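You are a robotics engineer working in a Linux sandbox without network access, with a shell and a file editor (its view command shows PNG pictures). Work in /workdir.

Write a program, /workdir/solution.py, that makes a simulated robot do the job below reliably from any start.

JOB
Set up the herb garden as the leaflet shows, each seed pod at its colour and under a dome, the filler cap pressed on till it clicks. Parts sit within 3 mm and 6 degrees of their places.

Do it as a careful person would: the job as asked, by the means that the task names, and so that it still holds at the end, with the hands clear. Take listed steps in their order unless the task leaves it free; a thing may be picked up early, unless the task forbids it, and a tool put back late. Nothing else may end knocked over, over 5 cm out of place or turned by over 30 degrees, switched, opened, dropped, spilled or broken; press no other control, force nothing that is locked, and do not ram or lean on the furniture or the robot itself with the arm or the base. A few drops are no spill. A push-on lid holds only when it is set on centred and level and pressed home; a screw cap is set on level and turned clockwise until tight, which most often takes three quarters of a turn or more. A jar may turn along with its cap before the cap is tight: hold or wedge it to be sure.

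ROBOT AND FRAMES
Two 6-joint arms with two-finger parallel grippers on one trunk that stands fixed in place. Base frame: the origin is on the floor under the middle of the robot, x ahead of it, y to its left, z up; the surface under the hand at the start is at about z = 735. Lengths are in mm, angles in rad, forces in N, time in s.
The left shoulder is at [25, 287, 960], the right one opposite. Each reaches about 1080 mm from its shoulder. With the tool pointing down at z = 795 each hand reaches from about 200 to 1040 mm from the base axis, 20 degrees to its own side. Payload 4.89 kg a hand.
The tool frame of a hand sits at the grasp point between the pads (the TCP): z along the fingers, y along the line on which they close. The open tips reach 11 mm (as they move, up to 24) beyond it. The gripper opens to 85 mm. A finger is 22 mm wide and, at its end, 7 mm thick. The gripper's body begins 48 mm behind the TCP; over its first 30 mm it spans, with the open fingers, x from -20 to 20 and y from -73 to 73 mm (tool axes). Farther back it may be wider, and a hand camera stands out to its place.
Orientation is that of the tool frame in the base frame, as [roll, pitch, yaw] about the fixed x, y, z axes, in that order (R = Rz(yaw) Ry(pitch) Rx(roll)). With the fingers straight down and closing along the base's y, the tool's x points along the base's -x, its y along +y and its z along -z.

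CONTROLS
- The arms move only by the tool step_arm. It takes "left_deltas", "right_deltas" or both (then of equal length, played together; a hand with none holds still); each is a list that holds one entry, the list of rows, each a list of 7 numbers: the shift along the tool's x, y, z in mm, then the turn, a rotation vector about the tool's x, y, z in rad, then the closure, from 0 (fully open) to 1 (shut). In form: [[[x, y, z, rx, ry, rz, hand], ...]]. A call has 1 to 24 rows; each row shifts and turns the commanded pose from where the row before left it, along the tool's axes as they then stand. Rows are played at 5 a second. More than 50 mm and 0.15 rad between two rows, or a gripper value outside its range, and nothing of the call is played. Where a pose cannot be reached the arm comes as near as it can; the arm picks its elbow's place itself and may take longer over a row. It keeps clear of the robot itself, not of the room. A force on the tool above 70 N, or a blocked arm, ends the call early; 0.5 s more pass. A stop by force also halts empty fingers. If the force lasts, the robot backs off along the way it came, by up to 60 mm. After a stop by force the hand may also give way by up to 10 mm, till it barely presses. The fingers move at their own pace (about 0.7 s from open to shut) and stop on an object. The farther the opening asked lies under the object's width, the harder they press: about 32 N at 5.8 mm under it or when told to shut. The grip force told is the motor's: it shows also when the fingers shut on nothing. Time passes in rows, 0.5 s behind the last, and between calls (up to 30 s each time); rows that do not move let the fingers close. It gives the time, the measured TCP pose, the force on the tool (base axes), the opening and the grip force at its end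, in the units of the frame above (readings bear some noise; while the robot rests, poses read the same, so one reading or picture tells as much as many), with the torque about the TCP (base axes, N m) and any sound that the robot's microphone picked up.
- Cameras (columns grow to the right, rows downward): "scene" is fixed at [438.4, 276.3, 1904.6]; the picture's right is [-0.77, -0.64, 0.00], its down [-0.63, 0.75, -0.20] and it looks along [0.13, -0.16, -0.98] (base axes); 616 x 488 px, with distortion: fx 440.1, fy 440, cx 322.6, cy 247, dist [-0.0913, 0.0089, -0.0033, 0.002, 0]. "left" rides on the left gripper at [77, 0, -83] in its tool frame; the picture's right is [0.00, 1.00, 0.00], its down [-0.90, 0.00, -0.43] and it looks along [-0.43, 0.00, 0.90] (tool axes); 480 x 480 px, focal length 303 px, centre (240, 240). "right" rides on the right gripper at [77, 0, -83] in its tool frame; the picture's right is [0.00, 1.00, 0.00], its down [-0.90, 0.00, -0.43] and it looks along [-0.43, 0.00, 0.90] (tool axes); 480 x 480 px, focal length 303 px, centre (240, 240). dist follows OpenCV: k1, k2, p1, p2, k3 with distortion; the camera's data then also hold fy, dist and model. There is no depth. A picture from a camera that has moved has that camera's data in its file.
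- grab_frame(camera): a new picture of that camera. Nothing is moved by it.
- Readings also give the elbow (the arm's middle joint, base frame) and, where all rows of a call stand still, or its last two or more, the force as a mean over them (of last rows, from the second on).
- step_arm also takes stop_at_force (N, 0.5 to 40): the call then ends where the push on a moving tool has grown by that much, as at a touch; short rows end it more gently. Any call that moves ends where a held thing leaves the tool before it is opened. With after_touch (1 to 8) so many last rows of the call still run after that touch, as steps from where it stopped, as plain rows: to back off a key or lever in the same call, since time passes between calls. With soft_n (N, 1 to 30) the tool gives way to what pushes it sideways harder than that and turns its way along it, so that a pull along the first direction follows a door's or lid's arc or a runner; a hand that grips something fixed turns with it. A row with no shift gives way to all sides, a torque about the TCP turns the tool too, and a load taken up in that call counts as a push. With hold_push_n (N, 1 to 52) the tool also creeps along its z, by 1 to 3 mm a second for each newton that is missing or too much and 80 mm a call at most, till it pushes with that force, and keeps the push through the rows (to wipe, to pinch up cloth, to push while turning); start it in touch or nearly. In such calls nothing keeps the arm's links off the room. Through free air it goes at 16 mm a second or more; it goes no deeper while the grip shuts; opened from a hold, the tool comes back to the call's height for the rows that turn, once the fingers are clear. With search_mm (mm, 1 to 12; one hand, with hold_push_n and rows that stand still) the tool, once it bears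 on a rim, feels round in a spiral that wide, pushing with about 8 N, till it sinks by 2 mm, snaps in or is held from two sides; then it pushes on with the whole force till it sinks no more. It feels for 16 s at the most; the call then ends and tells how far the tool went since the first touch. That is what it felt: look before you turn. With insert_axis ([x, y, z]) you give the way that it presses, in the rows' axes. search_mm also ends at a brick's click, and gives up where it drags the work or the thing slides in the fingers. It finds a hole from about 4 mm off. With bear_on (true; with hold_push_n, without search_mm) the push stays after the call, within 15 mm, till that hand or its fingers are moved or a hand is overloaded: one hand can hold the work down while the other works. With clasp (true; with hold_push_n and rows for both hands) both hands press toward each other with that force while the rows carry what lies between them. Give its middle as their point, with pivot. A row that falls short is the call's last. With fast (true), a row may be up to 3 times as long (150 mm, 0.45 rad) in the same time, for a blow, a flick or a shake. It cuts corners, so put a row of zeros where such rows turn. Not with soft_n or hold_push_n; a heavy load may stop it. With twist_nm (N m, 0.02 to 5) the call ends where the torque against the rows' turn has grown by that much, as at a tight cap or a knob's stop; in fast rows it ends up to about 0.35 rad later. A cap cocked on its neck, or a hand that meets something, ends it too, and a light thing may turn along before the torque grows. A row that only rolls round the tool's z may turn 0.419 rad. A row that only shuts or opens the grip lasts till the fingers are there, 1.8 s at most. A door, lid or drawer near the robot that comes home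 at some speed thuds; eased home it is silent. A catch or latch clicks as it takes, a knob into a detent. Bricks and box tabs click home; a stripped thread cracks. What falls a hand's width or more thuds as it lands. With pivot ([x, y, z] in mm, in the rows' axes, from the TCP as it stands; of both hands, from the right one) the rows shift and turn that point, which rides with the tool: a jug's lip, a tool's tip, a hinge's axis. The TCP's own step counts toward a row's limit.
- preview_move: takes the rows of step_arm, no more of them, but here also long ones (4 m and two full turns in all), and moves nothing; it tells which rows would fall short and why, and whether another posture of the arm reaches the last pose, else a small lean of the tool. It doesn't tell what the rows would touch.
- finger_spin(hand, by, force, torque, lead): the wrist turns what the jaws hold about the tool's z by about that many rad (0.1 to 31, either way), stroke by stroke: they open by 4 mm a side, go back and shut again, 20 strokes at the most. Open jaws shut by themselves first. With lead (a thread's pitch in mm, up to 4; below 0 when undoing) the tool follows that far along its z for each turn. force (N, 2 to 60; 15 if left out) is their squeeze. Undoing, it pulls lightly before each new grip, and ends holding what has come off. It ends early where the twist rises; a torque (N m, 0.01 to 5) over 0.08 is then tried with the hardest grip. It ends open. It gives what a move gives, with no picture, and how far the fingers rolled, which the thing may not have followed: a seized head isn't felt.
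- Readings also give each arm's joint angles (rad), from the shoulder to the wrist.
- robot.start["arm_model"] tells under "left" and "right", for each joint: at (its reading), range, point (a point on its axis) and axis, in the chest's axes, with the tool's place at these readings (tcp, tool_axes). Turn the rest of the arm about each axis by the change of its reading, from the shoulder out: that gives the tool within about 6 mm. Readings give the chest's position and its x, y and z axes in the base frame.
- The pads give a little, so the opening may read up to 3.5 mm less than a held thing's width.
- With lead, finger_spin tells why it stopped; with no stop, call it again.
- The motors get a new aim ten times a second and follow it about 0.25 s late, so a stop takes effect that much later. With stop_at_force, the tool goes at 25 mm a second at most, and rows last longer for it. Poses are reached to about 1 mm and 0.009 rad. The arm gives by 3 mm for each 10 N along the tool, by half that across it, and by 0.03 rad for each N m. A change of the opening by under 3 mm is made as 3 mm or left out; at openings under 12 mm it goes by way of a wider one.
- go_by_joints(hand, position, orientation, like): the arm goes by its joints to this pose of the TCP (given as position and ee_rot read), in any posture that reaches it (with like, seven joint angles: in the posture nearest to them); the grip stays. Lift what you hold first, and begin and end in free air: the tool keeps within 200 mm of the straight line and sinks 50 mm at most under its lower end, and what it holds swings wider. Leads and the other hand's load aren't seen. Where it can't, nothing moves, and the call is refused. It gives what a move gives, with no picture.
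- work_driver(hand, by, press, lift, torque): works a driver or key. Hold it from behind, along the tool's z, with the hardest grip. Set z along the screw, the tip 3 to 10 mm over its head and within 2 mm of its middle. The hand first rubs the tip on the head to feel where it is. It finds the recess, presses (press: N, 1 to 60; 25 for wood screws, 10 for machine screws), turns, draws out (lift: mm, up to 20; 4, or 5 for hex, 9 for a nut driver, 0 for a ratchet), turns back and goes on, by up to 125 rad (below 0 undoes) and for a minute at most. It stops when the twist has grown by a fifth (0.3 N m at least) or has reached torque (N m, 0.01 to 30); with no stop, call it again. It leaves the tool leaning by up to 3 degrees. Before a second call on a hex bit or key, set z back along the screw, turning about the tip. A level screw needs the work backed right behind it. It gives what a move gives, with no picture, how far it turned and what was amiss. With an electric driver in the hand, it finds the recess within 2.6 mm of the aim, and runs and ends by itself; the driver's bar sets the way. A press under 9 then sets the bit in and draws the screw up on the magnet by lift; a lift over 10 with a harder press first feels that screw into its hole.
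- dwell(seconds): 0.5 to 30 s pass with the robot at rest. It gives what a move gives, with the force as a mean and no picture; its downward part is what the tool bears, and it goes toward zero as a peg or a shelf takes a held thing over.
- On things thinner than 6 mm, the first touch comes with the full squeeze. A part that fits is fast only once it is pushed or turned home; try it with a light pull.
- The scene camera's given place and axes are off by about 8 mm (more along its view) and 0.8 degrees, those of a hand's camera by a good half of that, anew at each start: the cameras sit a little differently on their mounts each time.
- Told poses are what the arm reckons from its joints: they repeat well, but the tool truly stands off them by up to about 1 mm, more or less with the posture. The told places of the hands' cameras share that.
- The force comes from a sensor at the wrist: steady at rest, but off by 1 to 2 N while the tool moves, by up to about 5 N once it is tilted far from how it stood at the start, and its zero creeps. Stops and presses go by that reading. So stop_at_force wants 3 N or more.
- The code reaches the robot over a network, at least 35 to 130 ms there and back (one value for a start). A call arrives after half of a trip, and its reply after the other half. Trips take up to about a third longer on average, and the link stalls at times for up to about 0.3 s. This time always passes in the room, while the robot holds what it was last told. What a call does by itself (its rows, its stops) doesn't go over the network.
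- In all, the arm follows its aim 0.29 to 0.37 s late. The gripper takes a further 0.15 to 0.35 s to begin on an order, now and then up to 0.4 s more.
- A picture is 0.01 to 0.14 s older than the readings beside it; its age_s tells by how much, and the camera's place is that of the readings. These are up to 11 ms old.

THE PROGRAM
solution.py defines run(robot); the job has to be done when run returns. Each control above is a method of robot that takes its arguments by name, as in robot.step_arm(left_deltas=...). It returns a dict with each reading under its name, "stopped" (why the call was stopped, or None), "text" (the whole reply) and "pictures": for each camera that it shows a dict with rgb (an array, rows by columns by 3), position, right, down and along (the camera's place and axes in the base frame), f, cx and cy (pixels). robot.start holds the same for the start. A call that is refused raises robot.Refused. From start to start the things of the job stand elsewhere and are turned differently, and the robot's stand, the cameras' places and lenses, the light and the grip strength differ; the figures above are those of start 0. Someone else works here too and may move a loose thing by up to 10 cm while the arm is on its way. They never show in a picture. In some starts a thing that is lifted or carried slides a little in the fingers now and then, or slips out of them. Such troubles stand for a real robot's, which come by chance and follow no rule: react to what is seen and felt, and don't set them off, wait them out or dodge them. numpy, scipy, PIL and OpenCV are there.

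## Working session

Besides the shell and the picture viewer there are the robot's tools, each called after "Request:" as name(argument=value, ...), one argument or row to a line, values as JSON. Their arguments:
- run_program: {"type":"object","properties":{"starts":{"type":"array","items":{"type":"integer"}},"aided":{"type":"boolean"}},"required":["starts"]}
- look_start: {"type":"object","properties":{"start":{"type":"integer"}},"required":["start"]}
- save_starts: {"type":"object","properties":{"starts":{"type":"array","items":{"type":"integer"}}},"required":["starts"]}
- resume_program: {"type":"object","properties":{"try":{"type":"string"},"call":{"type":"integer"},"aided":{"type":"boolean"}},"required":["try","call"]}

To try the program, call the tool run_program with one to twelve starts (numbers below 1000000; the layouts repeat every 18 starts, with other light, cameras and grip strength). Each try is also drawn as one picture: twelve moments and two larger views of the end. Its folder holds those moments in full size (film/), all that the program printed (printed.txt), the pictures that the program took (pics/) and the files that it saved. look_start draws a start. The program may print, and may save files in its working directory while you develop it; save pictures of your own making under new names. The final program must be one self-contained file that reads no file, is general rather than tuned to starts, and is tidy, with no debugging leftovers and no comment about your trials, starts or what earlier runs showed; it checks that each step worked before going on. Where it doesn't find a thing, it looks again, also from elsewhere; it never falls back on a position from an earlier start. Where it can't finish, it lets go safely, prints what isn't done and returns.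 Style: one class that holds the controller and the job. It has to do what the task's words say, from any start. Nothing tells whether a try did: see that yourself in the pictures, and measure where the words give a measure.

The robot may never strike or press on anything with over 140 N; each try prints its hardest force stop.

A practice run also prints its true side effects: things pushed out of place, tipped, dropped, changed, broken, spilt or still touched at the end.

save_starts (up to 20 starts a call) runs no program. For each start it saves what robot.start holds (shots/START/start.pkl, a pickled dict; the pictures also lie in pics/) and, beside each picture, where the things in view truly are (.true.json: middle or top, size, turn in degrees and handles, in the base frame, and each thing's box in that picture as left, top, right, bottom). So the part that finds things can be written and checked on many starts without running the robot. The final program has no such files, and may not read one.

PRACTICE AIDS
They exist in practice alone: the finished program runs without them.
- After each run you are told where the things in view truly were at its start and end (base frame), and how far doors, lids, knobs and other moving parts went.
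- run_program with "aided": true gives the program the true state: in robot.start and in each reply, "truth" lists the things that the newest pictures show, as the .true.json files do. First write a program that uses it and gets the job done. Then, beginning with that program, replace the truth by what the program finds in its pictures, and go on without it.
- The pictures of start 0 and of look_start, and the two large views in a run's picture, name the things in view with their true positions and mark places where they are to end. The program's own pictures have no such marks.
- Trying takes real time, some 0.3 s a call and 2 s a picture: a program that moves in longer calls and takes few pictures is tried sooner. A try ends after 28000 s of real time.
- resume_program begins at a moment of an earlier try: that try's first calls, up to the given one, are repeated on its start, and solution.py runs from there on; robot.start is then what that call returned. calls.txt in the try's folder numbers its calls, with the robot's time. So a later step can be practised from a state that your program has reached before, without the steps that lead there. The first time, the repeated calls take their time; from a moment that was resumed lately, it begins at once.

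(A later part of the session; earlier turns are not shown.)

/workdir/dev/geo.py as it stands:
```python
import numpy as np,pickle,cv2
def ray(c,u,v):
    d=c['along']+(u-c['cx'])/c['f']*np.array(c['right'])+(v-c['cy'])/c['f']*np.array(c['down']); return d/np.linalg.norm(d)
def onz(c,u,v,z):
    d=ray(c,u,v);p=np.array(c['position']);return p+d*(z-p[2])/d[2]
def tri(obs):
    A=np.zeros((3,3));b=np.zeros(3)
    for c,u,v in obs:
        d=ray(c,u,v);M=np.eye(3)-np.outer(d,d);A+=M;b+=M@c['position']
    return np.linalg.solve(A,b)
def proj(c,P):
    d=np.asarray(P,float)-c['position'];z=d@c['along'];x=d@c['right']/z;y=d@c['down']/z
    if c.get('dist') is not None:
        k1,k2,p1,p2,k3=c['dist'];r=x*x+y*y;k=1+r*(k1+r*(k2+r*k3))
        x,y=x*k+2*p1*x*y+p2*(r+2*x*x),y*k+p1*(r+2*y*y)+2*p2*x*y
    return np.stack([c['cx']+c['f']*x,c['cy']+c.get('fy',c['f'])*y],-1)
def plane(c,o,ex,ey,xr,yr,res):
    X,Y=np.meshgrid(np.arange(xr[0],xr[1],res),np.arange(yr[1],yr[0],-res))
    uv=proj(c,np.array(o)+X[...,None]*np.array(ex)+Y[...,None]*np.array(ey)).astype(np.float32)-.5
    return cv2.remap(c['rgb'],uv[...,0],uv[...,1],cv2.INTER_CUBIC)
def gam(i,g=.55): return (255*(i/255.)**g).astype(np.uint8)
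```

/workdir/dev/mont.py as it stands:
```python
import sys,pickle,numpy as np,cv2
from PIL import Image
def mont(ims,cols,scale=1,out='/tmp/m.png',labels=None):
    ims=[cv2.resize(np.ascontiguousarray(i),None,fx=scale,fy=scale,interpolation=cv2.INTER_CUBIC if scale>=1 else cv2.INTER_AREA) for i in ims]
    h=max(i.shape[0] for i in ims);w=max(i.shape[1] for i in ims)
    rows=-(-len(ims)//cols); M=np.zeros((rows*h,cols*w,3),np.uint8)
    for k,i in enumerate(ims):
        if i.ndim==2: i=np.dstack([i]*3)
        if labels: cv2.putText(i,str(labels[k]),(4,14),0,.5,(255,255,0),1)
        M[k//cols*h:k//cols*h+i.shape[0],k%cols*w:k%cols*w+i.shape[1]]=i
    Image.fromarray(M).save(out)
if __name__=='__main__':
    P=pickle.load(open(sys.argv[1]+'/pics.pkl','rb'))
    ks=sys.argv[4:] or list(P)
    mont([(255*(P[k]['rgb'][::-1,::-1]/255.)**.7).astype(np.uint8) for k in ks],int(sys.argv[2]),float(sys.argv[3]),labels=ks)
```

View /tmp/m.png

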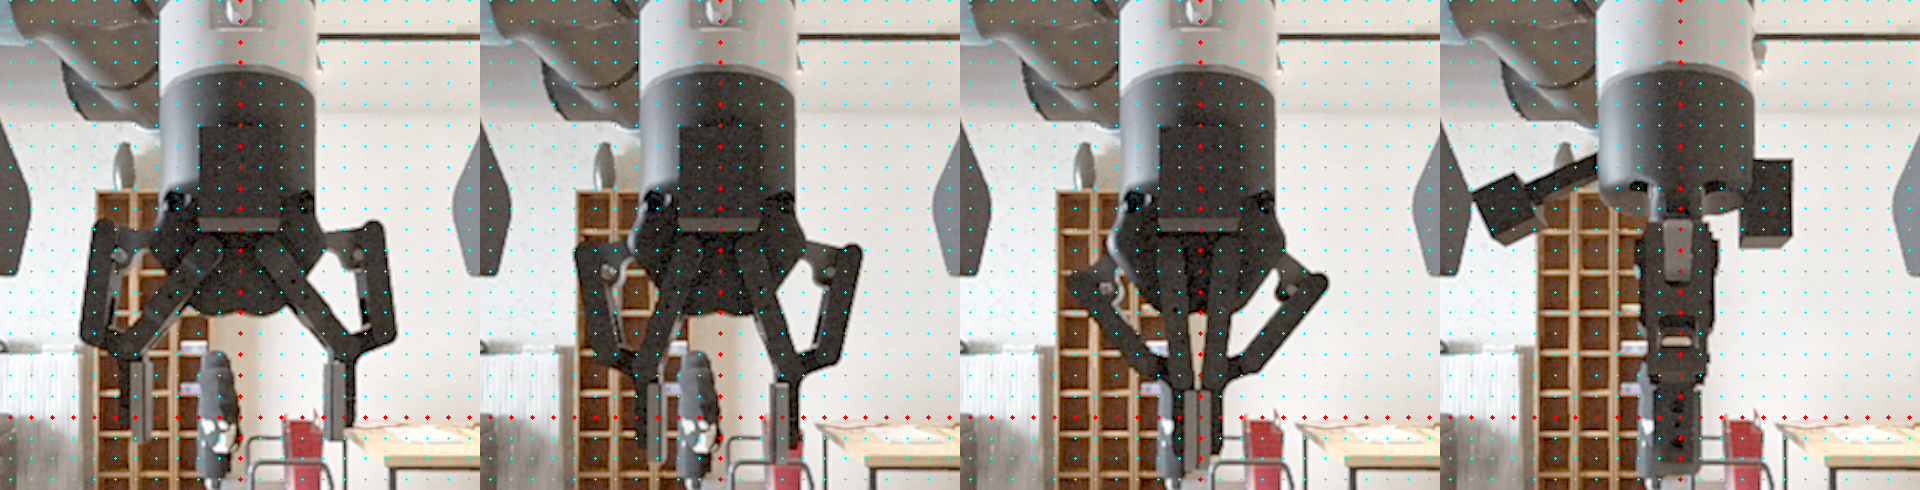

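Request:
run_program(
  starts=[1,2,3,4,5,6,7,8,9,10,11,12],
  aided=true,
)

```text
start 1: the program ran to its end; ended at 63 s after 40 calls; force stops 0; side effects: none; picture: runs/006_start1/film.png
truly, at the start (base frame, mm): herb garden tank middle [699.0, -7.0, 773.0], turned 173.0 degrees; water pump middle [637.0, 356.0, 761.0], turned -4.0 degrees; planting deck middle [849.0, 304.0, 751.0], turned -91.0 degrees; net pot middle [735.0, 413.0, 765.0], turned -91.0 degrees; basil seed pod middle [722.0, -385.0, 769.0], turned -88.0 degrees; sprouting dome middle [654.0, -229.0, 757.0], turned -88.0 degrees; net pot middle [734.0, 360.0, 765.0], turned -91.0 degrees; chives seed pod middle [716.0, -227.0, 769.0], turned -88.0 degrees; sprouting dome middle [620.0, -283.0, 757.0], turned -88.0 degrees; net pot middle [732.0, 307.0, 765.0], turned -91.0 degrees; dill seed pod middle [720.0, -332.0, 769.0], turned -88.0 degrees; sprouting dome middle [658.0, -335.0, 757.0], turned -88.0 degrees; net pot middle [618.0, 410.0, 765.0], turned 89.0 degrees; mint seed pod middle [725.0, -438.0, 769.0], turned -88.0 degrees; sprouting dome middle [625.0, -389.0, 757.0], turned -88.0 degrees; net pot middle [730.0, 202.0, 765.0], turned -91.0 degrees
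truly, at the end (base frame, mm): herb garden tank middle [699.0, -7.0, 773.0], turned 173.0 degrees; water pump middle [637.0, 356.0, 761.0], turned -4.0 degrees; planting deck middle [849.0, 304.0, 751.0], turned -91.0 degrees; net pot middle [735.0, 413.0, 765.0], turned -91.0 degrees; basil seed pod middle [722.0, -385.0, 769.0], turned -88.0 degrees; sprouting dome middle [654.0, -229.0, 757.0], turned -88.0 degrees; net pot middle [734.0, 360.0, 765.0], turned -91.0 degrees; chives seed pod middle [716.0, -227.0, 769.0], turned -88.0 degrees; sprouting dome middle [620.0, -283.0, 757.0], turned -88.0 degrees; net pot middle [732.0, 307.0, 765.0], turned -91.0 degrees; dill seed pod middle [720.0, -332.0, 769.0], turned -88.0 degrees; sprouting dome middle [658.0, -335.0, 757.0], turned -88.0 degrees; net pot middle [618.0, 410.0, 765.0], turned 89.0 degrees; mint seed pod middle [725.0, -438.0, 769.0], turned -88.0 degrees; sprouting dome middle [625.0, -389.0, 757.0], turned -88.0 degrees; net pot middle [730.0, 202.0, 765.0], turned -91.0 degrees

start 2: the program ran to its end; ended at 62 s after 40 calls; force stops 0; side effects: none; picture: runs/006_start2/film.png
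truly, at the start (base frame, mm): herb garden tank middle [781.0, 80.0, 773.0], turned -89.0 degrees; water pump middle [644.0, 387.0, 761.0], turned -16.0 degrees; planting deck middle [833.0, 377.0, 751.0], turned -91.0 degrees; net pot middle [718.0, 485.0, 765.0], turned -91.0 degrees; basil seed pod middle [709.0, -288.0, 769.0], turned -93.0 degrees; sprouting dome middle [654.0, -127.0, 757.0], turned -93.0 degrees; net pot middle [717.0, 432.0, 765.0], turned -91.0 degrees; chives seed pod middle [716.0, -130.0, 769.0], turned -93.0 degrees; sprouting dome middle [616.0, -178.0, 757.0], turned -93.0 degrees; net pot middle [716.0, 379.0, 765.0], turned -91.0 degrees; dill seed pod middle [712.0, -235.0, 769.0], turned -93.0 degrees; sprouting dome middle [650.0, -232.0, 757.0], turned -93.0 degrees; net pot middle [715.0, 327.0, 765.0], turned -91.0 degrees; mint seed pod middle [707.0, -341.0, 769.0], turned -93.0 degrees; sprouting dome middle [611.0, -283.0, 757.0], turned -93.0 degrees; net pot middle [713.0, 274.0, 765.0], turned -91.0 degrees
truly, at the end (base frame, mm): herb garden tank middle [781.0, 80.0, 773.0], turned -89.0 degrees; water pump middle [644.0, 387.0, 761.0], turned -16.0 degrees; planting deck middle [833.0, 377.0, 751.0], turned -91.0 degrees; net pot middle [718.0, 485.0, 765.0], turned -91.0 degrees; basil seed pod middle [709.0, -288.0, 769.0], turned -93.0 degrees; sprouting dome middle [654.0, -127.0, 757.0], turned -93.0 degrees; net pot middle [717.0, 432.0, 765.0], turned -91.0 degrees; chives seed pod middle [716.0, -130.0, 769.0], turned -93.0 degrees; sprouting dome middle [616.0, -178.0, 757.0], turned -93.0 degrees; net pot middle [716.0, 379.0, 765.0], turned -91.0 degrees; dill seed pod middle [712.0, -235.0, 769.0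], turned -93.0 degrees; sprouting dome middle [650.0, -232.0, 757.0], turned -93.0 degrees; net pot middle [715.0, 327.0, 765.0], turned -91.0 degrees; mint seed pod middle [707.0, -341.0, 769.0], turned -93.0 degrees; sprouting dome middle [611.0, -283.0, 757.0], turned -93.0 degrees; net pot middle [713.0, 274.0, 765.0], turned -91.0 degrees

start 3: the program ran to its end; ended at 61 s after 40 calls; force stops 0; side effects: none; picture: runs/006_start3/film.png
truly, at the start (base frame, mm): herb garden tank middle [433.0, -10.0, 773.0], turned -82.0 degrees; water pump middle [297.0, 339.0, 761.0], turned -70.0 degrees; planting deck middle [527.0, 306.0, 751.0], turned -92.0 degrees; net pot middle [360.0, 439.0, 759.0], turned -126.0 degrees; basil seed pod middle [396.0, -366.0, 769.0], turned -150.0 degrees; sprouting dome middle [372.0, -206.0, 757.0], turned -92.0 degrees; net pot middle [412.0, 363.0, 765.0], turned -92.0 degrees; chives seed pod middle [434.0, -208.0, 769.0], turned -92.0 degrees; sprouting dome middle [334.0, -257.0, 757.0], turned -92.0 degrees; net pot middle [410.0, 310.0, 765.0], turned -92.0 degrees; dill seed pod middle [430.0, -314.0, 769.0], turned -92.0 degrees; sprouting dome middle [368.0, -311.0, 757.0], turned -92.0 degrees; net pot middle [408.0, 258.0, 765.0], turned -92.0 degrees; mint seed pod middle [426.0, -419.0, 769.0], turned -92.0 degrees; sprouting dome middle [330.0, -363.0, 757.0], turned -92.0 degrees; net pot middle [405.0, 205.0, 765.0], turned -92.0 degrees
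truly, at the end (base frame, mm): herb garden tank middle [433.0, -10.0, 773.0], turned -82.0 degrees; water pump middle [297.0, 339.0, 761.0], turned -70.0 degrees; planting deck middle [527.0, 306.0, 751.0], turned -92.0 degrees; net pot middle [360.0, 439.0, 759.0], turned -126.0 degrees; basil seed pod middle [396.0, -366.0, 769.0], turned -150.0 degrees; sprouting dome middle [372.0, -206.0, 757.0], turned -92.0 degrees; net pot middle [412.0, 363.0, 765.0], turned -92.0 degrees; chives seed pod middle [434.0, -208.0, 769.0], turned -92.0 degrees; sprouting dome middle [334.0, -257.0, 757.0], turned -92.0 degrees; net pot middle [410.0, 310.0, 765.0], turned -92.0 degrees; dill seed pod middle [430.0, -314.0, 769.0], turned -92.0 degrees; sprouting dome middle [368.0, -311.0, 757.0], turned -92.0 degrees; net pot middle [408.0, 258.0, 765.0], turned -92.0 degrees; mint seed pod middle [426.0, -419.0, 769.0], turned -92.0 degrees; sprouting dome middle [330.0, -363.0, 757.0], turned -92.0 degrees; net pot middle [405.0, 205.0, 765.0], turned -92.0 degrees

start 4: the program ran to its end; ended at 59 s after 40 calls; force stops 0; side effects: none; picture: runs/006_start4/film.png
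truly, at the start (base frame, mm): herb garden tank middle [617.0, 36.0, 773.0], turned -90.0 degrees; water pump middle [464.0, 372.0, 761.0], turned 6.0 degrees; planting deck middle [691.0, 366.0, 751.0], turned -88.0 degrees; net pot middle [571.0, 468.0, 765.0], turned -88.0 degrees; basil seed pod middle [571.0, -328.0, 769.0], turned -88.0 degrees; sprouting dome middle [503.0, -172.0, 757.0], turned -88.0 degrees; net pot middle [526.0, 452.0, 755.0], turned -16.0 degrees; chives seed pod middle [595.0, -174.0, 769.0], turned -164.0 degrees; sprouting dome middle [469.0, -226.0, 757.0], turned -88.0 degrees; net pot middle [573.0, 362.0, 765.0], turned -89.0 degrees; dill seed pod middle [569.0, -275.0, 769.0], turned -88.0 degrees; sprouting dome middle [507.0, -278.0, 757.0], turned -88.0 degrees; net pot middle [575.0, 310.0, 765.0], turned -88.0 degrees; mint seed pod middle [573.0, -381.0, 769.0], turned -88.0 degrees; sprouting dome middle [473.0, -332.0, 757.0], turned -88.0 degrees; net pot middle [577.0, 257.0, 765.0], turned -88.0 degrees
truly, at the end (base frame, mm): herb garden tank middle [617.0, 36.0, 773.0], turned -90.0 degrees; water pump middle [464.0, 372.0, 761.0], turned 6.0 degrees; planting deck middle [691.0, 366.0, 751.0], turned -88.0 degrees; net pot middle [571.0, 468.0, 765.0], turned -88.0 degrees; basil seed pod middle [571.0, -328.0, 769.0], turned -88.0 degrees; sprouting dome middle [503.0, -172.0, 757.0], turned -88.0 degrees; net pot middle [526.0, 452.0, 755.0], turned -16.0 degrees; chives seed pod middle [595.0, -174.0, 769.0], turned -164.0 degrees; sprouting dome middle [469.0, -226.0, 757.0], turned -88.0 degrees; net pot middle [573.0, 362.0, 765.0], turned -89.0 degrees; dill seed pod middle [569.0, -275.0, 769.0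], turned -88.0 degrees; sprouting dome middle [507.0, -278.0, 757.0], turned -88.0 degrees; net pot middle [575.0, 310.0, 765.0], turned -88.0 degrees; mint seed pod middle [573.0, -381.0, 769.0], turned -88.0 degrees; sprouting dome middle [473.0, -332.0, 757.0], turned -88.0 degrees; net pot middle [577.0, 257.0, 765.0], turned -88.0 degrees

start 5: the program ran to its end; ended at 60 s after 40 calls; force stops 0; side effects: none; picture: runs/006_start5/film.png
truly, at the start (base frame, mm): herb garden tank middle [810.0, 34.0, 773.0], turned -89.0 degrees; water pump middle [713.0, 394.0, 761.0], turned 169.0 degrees; planting deck middle [895.0, 358.0, 751.0], turned -84.0 degrees; net pot middle [721.0, 466.0, 765.0], turned -20.0 degrees; basil seed pod middle [772.0, -336.0, 769.0], turned -89.0 degrees; sprouting dome middle [706.0, -179.0, 757.0], turned -89.0 degrees; net pot middle [773.0, 398.0, 765.0], turned -84.0 degrees; chives seed pod middle [768.0, -177.0, 769.0], turned -89.0 degrees; sprouting dome middle [671.0, -232.0, 757.0], turned -89.0 degrees; net pot middle [779.0, 345.0, 765.0], turned -84.0 degrees; dill seed pod middle [771.0, -283.0, 769.0], turned -89.0 degrees; sprouting dome middle [709.0, -284.0, 757.0], turned -89.0 degrees; net pot middle [784.0, 293.0, 765.0], turned -84.0 degrees; mint seed pod middle [773.0, -388.0, 769.0], turned -89.0 degrees; sprouting dome middle [674.0, -338.0, 757.0], turned -89.0 degrees; net pot middle [790.0, 240.0, 765.0], turned -84.0 degrees
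truly, at the end (base frame, mm): herb garden tank middle [810.0, 34.0, 773.0], turned -89.0 degrees; water pump middle [713.0, 394.0, 761.0], turned 169.0 degrees; planting deck middle [895.0, 358.0, 751.0], turned -84.0 degrees; net pot middle [721.0, 466.0, 765.0], turned -20.0 degrees; basil seed pod middle [772.0, -336.0, 769.0], turned -89.0 degrees; sprouting dome middle [706.0, -179.0, 757.0], turned -89.0 degrees; net pot middle [773.0, 398.0, 765.0], turned -84.0 degrees; chives seed pod middle [768.0, -177.0, 769.0], turned -89.0 degrees; sprouting dome middle [671.0, -232.0, 757.0], turned -89.0 degrees; net pot middle [779.0, 345.0, 765.0], turned -84.0 degrees; dill seed pod middle [771.0, -283.0, 769.0], turned -89.0 degrees; sprouting dome middle [709.0, -284.0, 757.0], turned -89.0 degrees; net pot middle [784.0, 293.0, 765.0], turned -84.0 degrees; mint seed pod middle [773.0, -388.0, 769.0], turned -89.0 degrees; sprouting dome middle [674.0, -338.0, 757.0], turned -89.0 degrees; net pot middle [790.0, 240.0, 765.0], turned -84.0 degrees

start 6: the program ran to its end; ended at 60 s after 40 calls; force stops 0; side effects: none; picture: runs/006_start6/film.png
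truly, at the start (base frame, mm): herb garden tank middle [608.0, 44.0, 773.0], turned -96.0 degrees; water pump middle [457.0, 339.0, 761.0], turned 91.0 degrees; planting deck middle [686.0, 357.0, 751.0], turned -92.0 degrees; net pot middle [572.0, 466.0, 765.0], turned -92.0 degrees; basil seed pod middle [570.0, -318.0, 769.0], turned -90.0 degrees; sprouting dome middle [508.0, -159.0, 757.0], turned -90.0 degrees; net pot middle [570.0, 413.0, 765.0], turned -92.0 degrees; chives seed pod middle [570.0, -159.0, 769.0], turned -90.0 degrees; sprouting dome middle [472.0, -212.0, 757.0], turned -90.0 degrees; net pot middle [480.0, 399.0, 765.0], turned -75.0 degrees; dill seed pod middle [570.0, -265.0, 769.0], turned -90.0 degrees; sprouting dome middle [508.0, -265.0, 757.0], turned -90.0 degrees; net pot middle [567.0, 308.0, 765.0], turned -92.0 degrees; mint seed pod middle [570.0, -370.0, 769.0], turned -90.0 degrees; sprouting dome middle [472.0, -318.0, 757.0], turned -90.0 degrees; net pot middle [565.0, 255.0, 765.0], turned -92.0 degrees
truly, at the end (base frame, mm): herb garden tank middle [608.0, 44.0, 773.0], turned -96.0 degrees; water pump middle [457.0, 339.0, 761.0], turned 91.0 degrees; planting deck middle [686.0, 357.0, 751.0], turned -92.0 degrees; net pot middle [572.0, 466.0, 765.0], turned -92.0 degrees; basil seed pod middle [570.0, -318.0, 769.0], turned -90.0 degrees; sprouting dome middle [508.0, -159.0, 757.0], turned -90.0 degrees; net pot middle [570.0, 413.0, 765.0], turned -92.0 degrees; chives seed pod middle [570.0, -159.0, 769.0], turned -90.0 degrees; sprouting dome middle [472.0, -212.0, 757.0], turned -90.0 degrees; net pot middle [480.0, 399.0, 765.0], turned -75.0 degrees; dill seed pod middle [570.0, -265.0, 769.0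], turned -90.0 degrees; sprouting dome middle [508.0, -265.0, 757.0], turned -90.0 degrees; net pot middle [567.0, 308.0, 765.0], turned -92.0 degrees; mint seed pod middle [570.0, -370.0, 769.0], turned -90.0 degrees; sprouting dome middle [472.0, -318.0, 757.0], turned -90.0 degrees; net pot middle [565.0, 255.0, 765.0], turned -92.0 degrees

start 7: the program ran to its end; ended at 60 s after 40 calls; force stops 0; side effects: none; picture: runs/006_start7/film.png
truly, at the start (base frame, mm): herb garden tank middle [422.0, 5.0, 773.0], turned 179.0 degrees; water pump middle [352.0, 308.0, 761.0], turned -90.0 degrees; planting deck middle [559.0, 310.0, 751.0], turned -90.0 degrees; net pot middle [327.0, 431.0, 765.0], turned 95.0 degrees; basil seed pod middle [420.0, -381.0, 769.0], turned -93.0 degrees; sprouting dome middle [366.0, -220.0, 757.0], turned -93.0 degrees; net pot middle [440.0, 362.0, 765.0], turned -89.0 degrees; chives seed pod middle [428.0, -223.0, 769.0], turned -93.0 degrees; sprouting dome middle [327.0, -271.0, 757.0], turned -93.0 degrees; net pot middle [442.0, 309.0, 765.0], turned -90.0 degrees; dill seed pod middle [422.0, -329.0, 769.0], turned -93.0 degrees; sprouting dome middle [361.0, -325.0, 757.0], turned -93.0 degrees; net pot middle [442.0, 256.0, 765.0], turned -90.0 degrees; mint seed pod middle [417.0, -434.0, 769.0], turned -93.0 degrees; sprouting dome middle [322.0, -376.0, 757.0], turned -93.0 degrees; net pot middle [383.0, 214.0, 765.0], turned 86.0 degrees
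truly, at the end (base frame, mm): herb garden tank middle [422.0, 5.0, 773.0], turned 179.0 degrees; water pump middle [352.0, 308.0, 761.0], turned -90.0 degrees; planting deck middle [559.0, 310.0, 751.0], turned -90.0 degrees; net pot middle [327.0, 431.0, 765.0], turned 95.0 degrees; basil seed pod middle [420.0, -381.0, 769.0], turned -93.0 degrees; sprouting dome middle [366.0, -220.0, 757.0], turned -93.0 degrees; net pot middle [440.0, 362.0, 765.0], turned -89.0 degrees; chives seed pod middle [428.0, -223.0, 769.0], turned -93.0 degrees; sprouting dome middle [327.0, -271.0, 757.0], turned -93.0 degrees; net pot middle [442.0, 309.0, 765.0], turned -90.0 degrees; dill seed pod middle [422.0, -329.0, 769.0], turned -93.0 degrees; sprouting dome middle [361.0, -325.0, 757.0], turned -93.0 degrees; net pot middle [442.0, 256.0, 765.0], turned -90.0 degrees; mint seed pod middle [417.0, -434.0, 769.0], turned -93.0 degrees; sprouting dome middle [322.0, -376.0, 757.0], turned -93.0 degrees; net pot middle [383.0, 214.0, 765.0], turned 86.0 degrees

start 8: the program ran to its end; ended at 63 s after 40 calls; force stops 0; side effects: none; picture: runs/006_start8/film.png
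truly, at the start (base frame, mm): herb garden tank middle [371.0, 142.0, 773.0], turned -102.0 degrees; water pump middle [318.0, 467.0, 761.0], turned 149.0 degrees; planting deck middle [542.0, 445.0, 751.0], turned -90.0 degrees; net pot middle [425.0, 551.0, 765.0], turned -90.0 degrees; basil seed pod middle [432.0, -221.0, 769.0], turned -87.0 degrees; sprouting dome middle [362.0, -66.0, 757.0], turned -87.0 degrees; net pot middle [425.0, 498.0, 765.0], turned -90.0 degrees; chives seed pod middle [423.0, -63.0, 769.0], turned -87.0 degrees; sprouting dome middle [328.0, -121.0, 757.0], turned -87.0 degrees; net pot middle [425.0, 445.0, 765.0], turned -90.0 degrees; dill seed pod middle [429.0, -168.0, 769.0], turned -87.0 degrees; sprouting dome middle [367.0, -172.0, 757.0], turned -87.0 degrees; net pot middle [332.0, 325.0, 765.0], turned 18.0 degrees; mint seed pod middle [434.0, -274.0, 769.0], turned -87.0 degrees; sprouting dome middle [334.0, -226.0, 757.0], turned -87.0 degrees; net pot middle [425.0, 339.0, 765.0], turned -90.0 degrees
truly, at the end (base frame, mm): herb garden tank middle [371.0, 142.0, 773.0], turned -102.0 degrees; water pump middle [318.0, 467.0, 761.0], turned 149.0 degrees; planting deck middle [542.0, 445.0, 751.0], turned -90.0 degrees; net pot middle [425.0, 551.0, 765.0], turned -90.0 degrees; basil seed pod middle [432.0, -221.0, 769.0], turned -87.0 degrees; sprouting dome middle [362.0, -66.0, 757.0], turned -87.0 degrees; net pot middle [425.0, 498.0, 765.0], turned -90.0 degrees; chives seed pod middle [423.0, -63.0, 769.0], turned -87.0 degrees; sprouting dome middle [328.0, -121.0, 757.0], turned -87.0 degrees; net pot middle [425.0, 445.0, 765.0], turned -90.0 degrees; dill seed pod middle [429.0, -168.0, 769.0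], turned -87.0 degrees; sprouting dome middle [367.0, -172.0, 757.0], turned -87.0 degrees; net pot middle [332.0, 325.0, 765.0], turned 18.0 degrees; mint seed pod middle [434.0, -274.0, 769.0], turned -87.0 degrees; sprouting dome middle [334.0, -226.0, 757.0], turned -87.0 degrees; net pot middle [425.0, 339.0, 765.0], turned -90.0 degrees

start 9: the program ran to its end; ended at 59 s after 40 calls; force stops 0; side effects: none; picture: runs/006_start9/film.png
truly, at the start (base frame, mm): herb garden tank middle [622.0, 46.0, 773.0], turned -84.0 degrees; water pump middle [517.0, 337.0, 761.0], turned -87.0 degrees; planting deck middle [687.0, 369.0, 751.0], turned -84.0 degrees; net pot middle [439.0, 464.0, 765.0], turned -48.0 degrees; basil seed pod middle [573.0, -322.0, 769.0], turned -85.0 degrees; sprouting dome middle [497.0, -169.0, 757.0], turned -85.0 degrees; net pot middle [565.0, 408.0, 765.0], turned -84.0 degrees; chives seed pod middle [559.0, -164.0, 769.0], turned -85.0 degrees; sprouting dome middle [466.0, -225.0, 757.0], turned -85.0 degrees; net pot middle [571.0, 356.0, 765.0], turned -84.0 degrees; dill seed pod middle [599.0, -278.0, 769.0], turned 70.0 degrees; sprouting dome middle [506.0, -275.0, 757.0], turned -85.0 degrees; net pot middle [470.0, 226.0, 765.0], turned 21.0 degrees; mint seed pod middle [665.0, -415.0, 765.0], turned 142.0 degrees; sprouting dome middle [475.0, -330.0, 757.0], turned -85.0 degrees; net pot middle [583.0, 251.0, 765.0], turned -84.0 degrees
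truly, at the end (base frame, mm): herb garden tank middle [622.0, 46.0, 773.0], turned -84.0 degrees; water pump middle [517.0, 337.0, 761.0], turned -87.0 degrees; planting deck middle [687.0, 369.0, 751.0], turned -84.0 degrees; net pot middle [439.0, 464.0, 765.0], turned -48.0 degrees; basil seed pod middle [573.0, -322.0, 769.0], turned -85.0 degrees; sprouting dome middle [497.0, -169.0, 757.0], turned -85.0 degrees; net pot middle [565.0, 408.0, 765.0], turned -84.0 degrees; chives seed pod middle [559.0, -164.0, 769.0], turned -85.0 degrees; sprouting dome middle [466.0, -225.0, 757.0], turned -85.0 degrees; net pot middle [571.0, 356.0, 765.0], turned -84.0 degrees; dill seed pod middle [599.0, -278.0, 769.0], turned 70.0 degrees; sprouting dome middle [506.0, -275.0, 757.0], turned -85.0 degrees; net pot middle [470.0, 226.0, 765.0], turned 21.0 degrees; mint seed pod middle [665.0, -415.0, 765.0], turned 142.0 degrees; sprouting dome middle [475.0, -330.0, 757.0], turned -85.0 degrees; net pot middle [583.0, 251.0, 765.0], turned -84.0 degrees

start 10: the program ran to its end; ended at 61 s after 40 calls; force stops 0; side effects: none; picture: runs/006_start10/film.png
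truly, at the start (base frame, mm): herb garden tank middle [411.0, -22.0, 773.0], turned -89.0 degrees; water pump middle [255.0, 325.0, 761.0], turned -79.0 degrees; planting deck middle [468.0, 283.0, 751.0], turned -91.0 degrees; net pot middle [354.0, 392.0, 765.0], turned -91.0 degrees; basil seed pod middle [370.0, -383.0, 769.0], turned -88.0 degrees; sprouting dome middle [303.0, -226.0, 757.0], turned -88.0 degrees; net pot middle [353.0, 339.0, 765.0], turned -91.0 degrees; chives seed pod middle [365.0, -224.0, 769.0], turned -88.0 degrees; sprouting dome middle [269.0, -280.0, 757.0], turned -88.0 degrees; net pot middle [351.0, 286.0, 765.0], turned -91.0 degrees; dill seed pod middle [401.0, -322.0, 769.0], turned -83.0 degrees; sprouting dome middle [307.0, -332.0, 757.0], turned -88.0 degrees; net pot middle [279.0, 249.0, 765.0], turned -80.0 degrees; mint seed pod middle [372.0, -435.0, 769.0], turned -88.0 degrees; sprouting dome middle [272.0, -386.0, 757.0], turned -88.0 degrees; net pot middle [349.0, 180.0, 765.0], turned -91.0 degrees
truly, at the end (base frame, mm): herb garden tank middle [411.0, -22.0, 773.0], turned -89.0 degrees; water pump middle [255.0, 325.0, 761.0], turned -79.0 degrees; planting deck middle [468.0, 283.0, 751.0], turned -91.0 degrees; net pot middle [354.0, 392.0, 765.0], turned -91.0 degrees; basil seed pod middle [370.0, -383.0, 769.0], turned -88.0 degrees; sprouting dome middle [303.0, -226.0, 757.0], turned -88.0 degrees; net pot middle [353.0, 339.0, 765.0], turned -91.0 degrees; chives seed pod middle [365.0, -224.0, 769.0], turned -88.0 degrees; sprouting dome middle [269.0, -280.0, 757.0], turned -88.0 degrees; net pot middle [351.0, 286.0, 765.0], turned -91.0 degrees; dill seed pod middle [401.0, -322.0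, 769.0], turned -83.0 degrees; sprouting dome middle [307.0, -332.0, 757.0], turned -88.0 degrees; net pot middle [279.0, 249.0, 765.0], turned -80.0 degrees; mint seed pod middle [372.0, -435.0, 769.0], turned -88.0 degrees; sprouting dome middle [272.0, -386.0, 757.0], turned -88.0 degrees; net pot middle [349.0, 180.0, 765.0], turned -91.0 degrees

start 11: the program ran to its end; ended at 59 s after 40 calls; force stops 0; side effects: none; picture: runs/006_start11/film.png
truly, at the start (base frame, mm): herb garden tank middle [480.0, 140.0, 773.0], turned -90.0 degrees; water pump middle [336.0, 472.0, 761.0], turned -80.0 degrees; planting deck middle [548.0, 437.0, 751.0], turned -91.0 degrees; net pot middle [433.0, 545.0, 765.0], turned -91.0 degrees; basil seed pod middle [414.0, -238.0, 769.0], turned -87.0 degrees; sprouting dome middle [345.0, -83.0, 757.0], turned -87.0 degrees; net pot middle [432.0, 493.0, 765.0], turned -91.0 degrees; chives seed pod middle [438.0, -83.0, 769.0], turned -142.0 degrees; sprouting dome middle [312.0, -137.0, 757.0], turned -87.0 degrees; net pot middle [352.0, 411.0, 765.0], turned 113.0 degrees; dill seed pod middle [412.0, -186.0, 769.0], turned -87.0 degrees; sprouting dome middle [350.0, -188.0, 757.0], turned -87.0 degrees; net pot middle [429.0, 387.0, 765.0], turned -91.0 degrees; mint seed pod middle [417.0, -291.0, 769.0], turned -87.0 degrees; sprouting dome middle [316.0, -243.0, 757.0], turned -87.0 degrees; net pot middle [391.0, 314.0, 765.0], turned 79.0 degrees
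truly, at the end (base frame, mm): herb garden tank middle [480.0, 140.0, 773.0], turned -90.0 degrees; water pump middle [336.0, 472.0, 761.0], turned -80.0 degrees; planting deck middle [548.0, 437.0, 751.0], turned -91.0 degrees; net pot middle [433.0, 545.0, 765.0], turned -91.0 degrees; basil seed pod middle [414.0, -238.0, 769.0], turned -87.0 degrees; sprouting dome middle [345.0, -83.0, 757.0], turned -87.0 degrees; net pot middle [432.0, 493.0, 765.0], turned -91.0 degrees; chives seed pod middle [438.0, -83.0, 769.0], turned -142.0 degrees; sprouting dome middle [312.0, -137.0, 757.0], turned -87.0 degrees; net pot middle [352.0, 411.0, 765.0], turned 113.0 degrees; dill seed pod middle [412.0, -186.0, 769.0], turned -87.0 degrees; sprouting dome middle [350.0, -188.0, 757.0], turned -87.0 degrees; net pot middle [429.0, 387.0, 765.0], turned -91.0 degrees; mint seed pod middle [417.0, -291.0, 769.0], turned -87.0 degrees; sprouting dome middle [316.0, -243.0, 757.0], turned -87.0 degrees; net pot middle [391.0, 314.0, 765.0], turned 79.0 degrees

start 12: the program ran to its end; ended at 63 s after 40 calls; force stops 0; side effects: none; picture: runs/006_start12/film.png
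truly, at the start (base frame, mm): herb garden tank middle [722.0, 37.0, 773.0], turned -91.0 degrees; water pump middle [596.0, 329.0, 761.0], turned -86.0 degrees; planting deck middle [779.0, 355.0, 751.0], turned -88.0 degrees; net pot middle [659.0, 457.0, 765.0], turned -88.0 degrees; basil seed pod middle [670.0, -318.0, 769.0], turned -90.0 degrees; sprouting dome middle [608.0, -159.0, 757.0], turned -90.0 degrees; net pot middle [660.0, 404.0, 765.0], turned -88.0 degrees; chives seed pod middle [670.0, -159.0, 769.0], turned -90.0 degrees; sprouting dome middle [572.0, -212.0, 757.0], turned -90.0 degrees; net pot middle [662.0, 350.0, 765.0], turned -89.0 degrees; dill seed pod middle [670.0, -265.0, 769.0], turned -90.0 degrees; sprouting dome middle [608.0, -265.0, 757.0], turned -90.0 degrees; net pot middle [664.0, 298.0, 765.0], turned -88.0 degrees; mint seed pod middle [670.0, -371.0, 769.0], turned -90.0 degrees; sprouting dome middle [572.0, -318.0, 757.0], turned -90.0 degrees; net pot middle [631.0, 238.0, 765.0], turned 176.0 degrees
truly, at the end (base frame, mm): herb garden tank middle [722.0, 37.0, 773.0], turned -91.0 degrees; water pump middle [596.0, 329.0, 761.0], turned -86.0 degrees; planting deck middle [779.0, 355.0, 751.0], turned -88.0 degrees; net pot middle [659.0, 457.0, 765.0], turned -88.0 degrees; basil seed pod middle [670.0, -318.0, 769.0], turned -90.0 degrees; sprouting dome middle [608.0, -159.0, 757.0], turned -90.0 degrees; net pot middle [660.0, 404.0, 765.0], turned -88.0 degrees; chives seed pod middle [670.0, -159.0, 769.0], turned -90.0 degrees; sprouting dome middle [572.0, -212.0, 757.0], turned -90.0 degrees; net pot middle [662.0, 350.0, 765.0], turned -89.0 degrees; dill seed pod middle [670.0, -265.0, 769.0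], turned -90.0 degrees; sprouting dome middle [608.0, -265.0, 757.0], turned -90.0 degrees; net pot middle [664.0, 298.0, 765.0], turned -88.0 degrees; mint seed pod middle [670.0, -371.0, 769.0], turned -90.0 degrees; sprouting dome middle [572.0, -318.0, 757.0], turned -90.0 degrees; net pot middle [631.0, 238.0, 765.0], turned 176.0 degrees
```

```bash
cd /workdir/dev
cat ../runs/006*/printed.txt | head; python3 - <<'E'
from geo import *
from mont import mont
import json
ims=[]
for s in range(1,13):
    P=pickle.load(open(f'../runs/006_start{s}/pics.pkl','rb'))
    d=[t for t in json.load(open(f'../shots/{s}/pics/000_scene.true.json'))['things'] if 'deck' in t['name']][0]['centre']
    ims.append(gam(plane(P['sl0'],[d[0],d[1],760],[0,-1,0],[1,0,0],(-180,180),(-290,20),.77),.6))
mont(ims,4,labels=list(range(1,13)))
E
```

```text
(no output)
```

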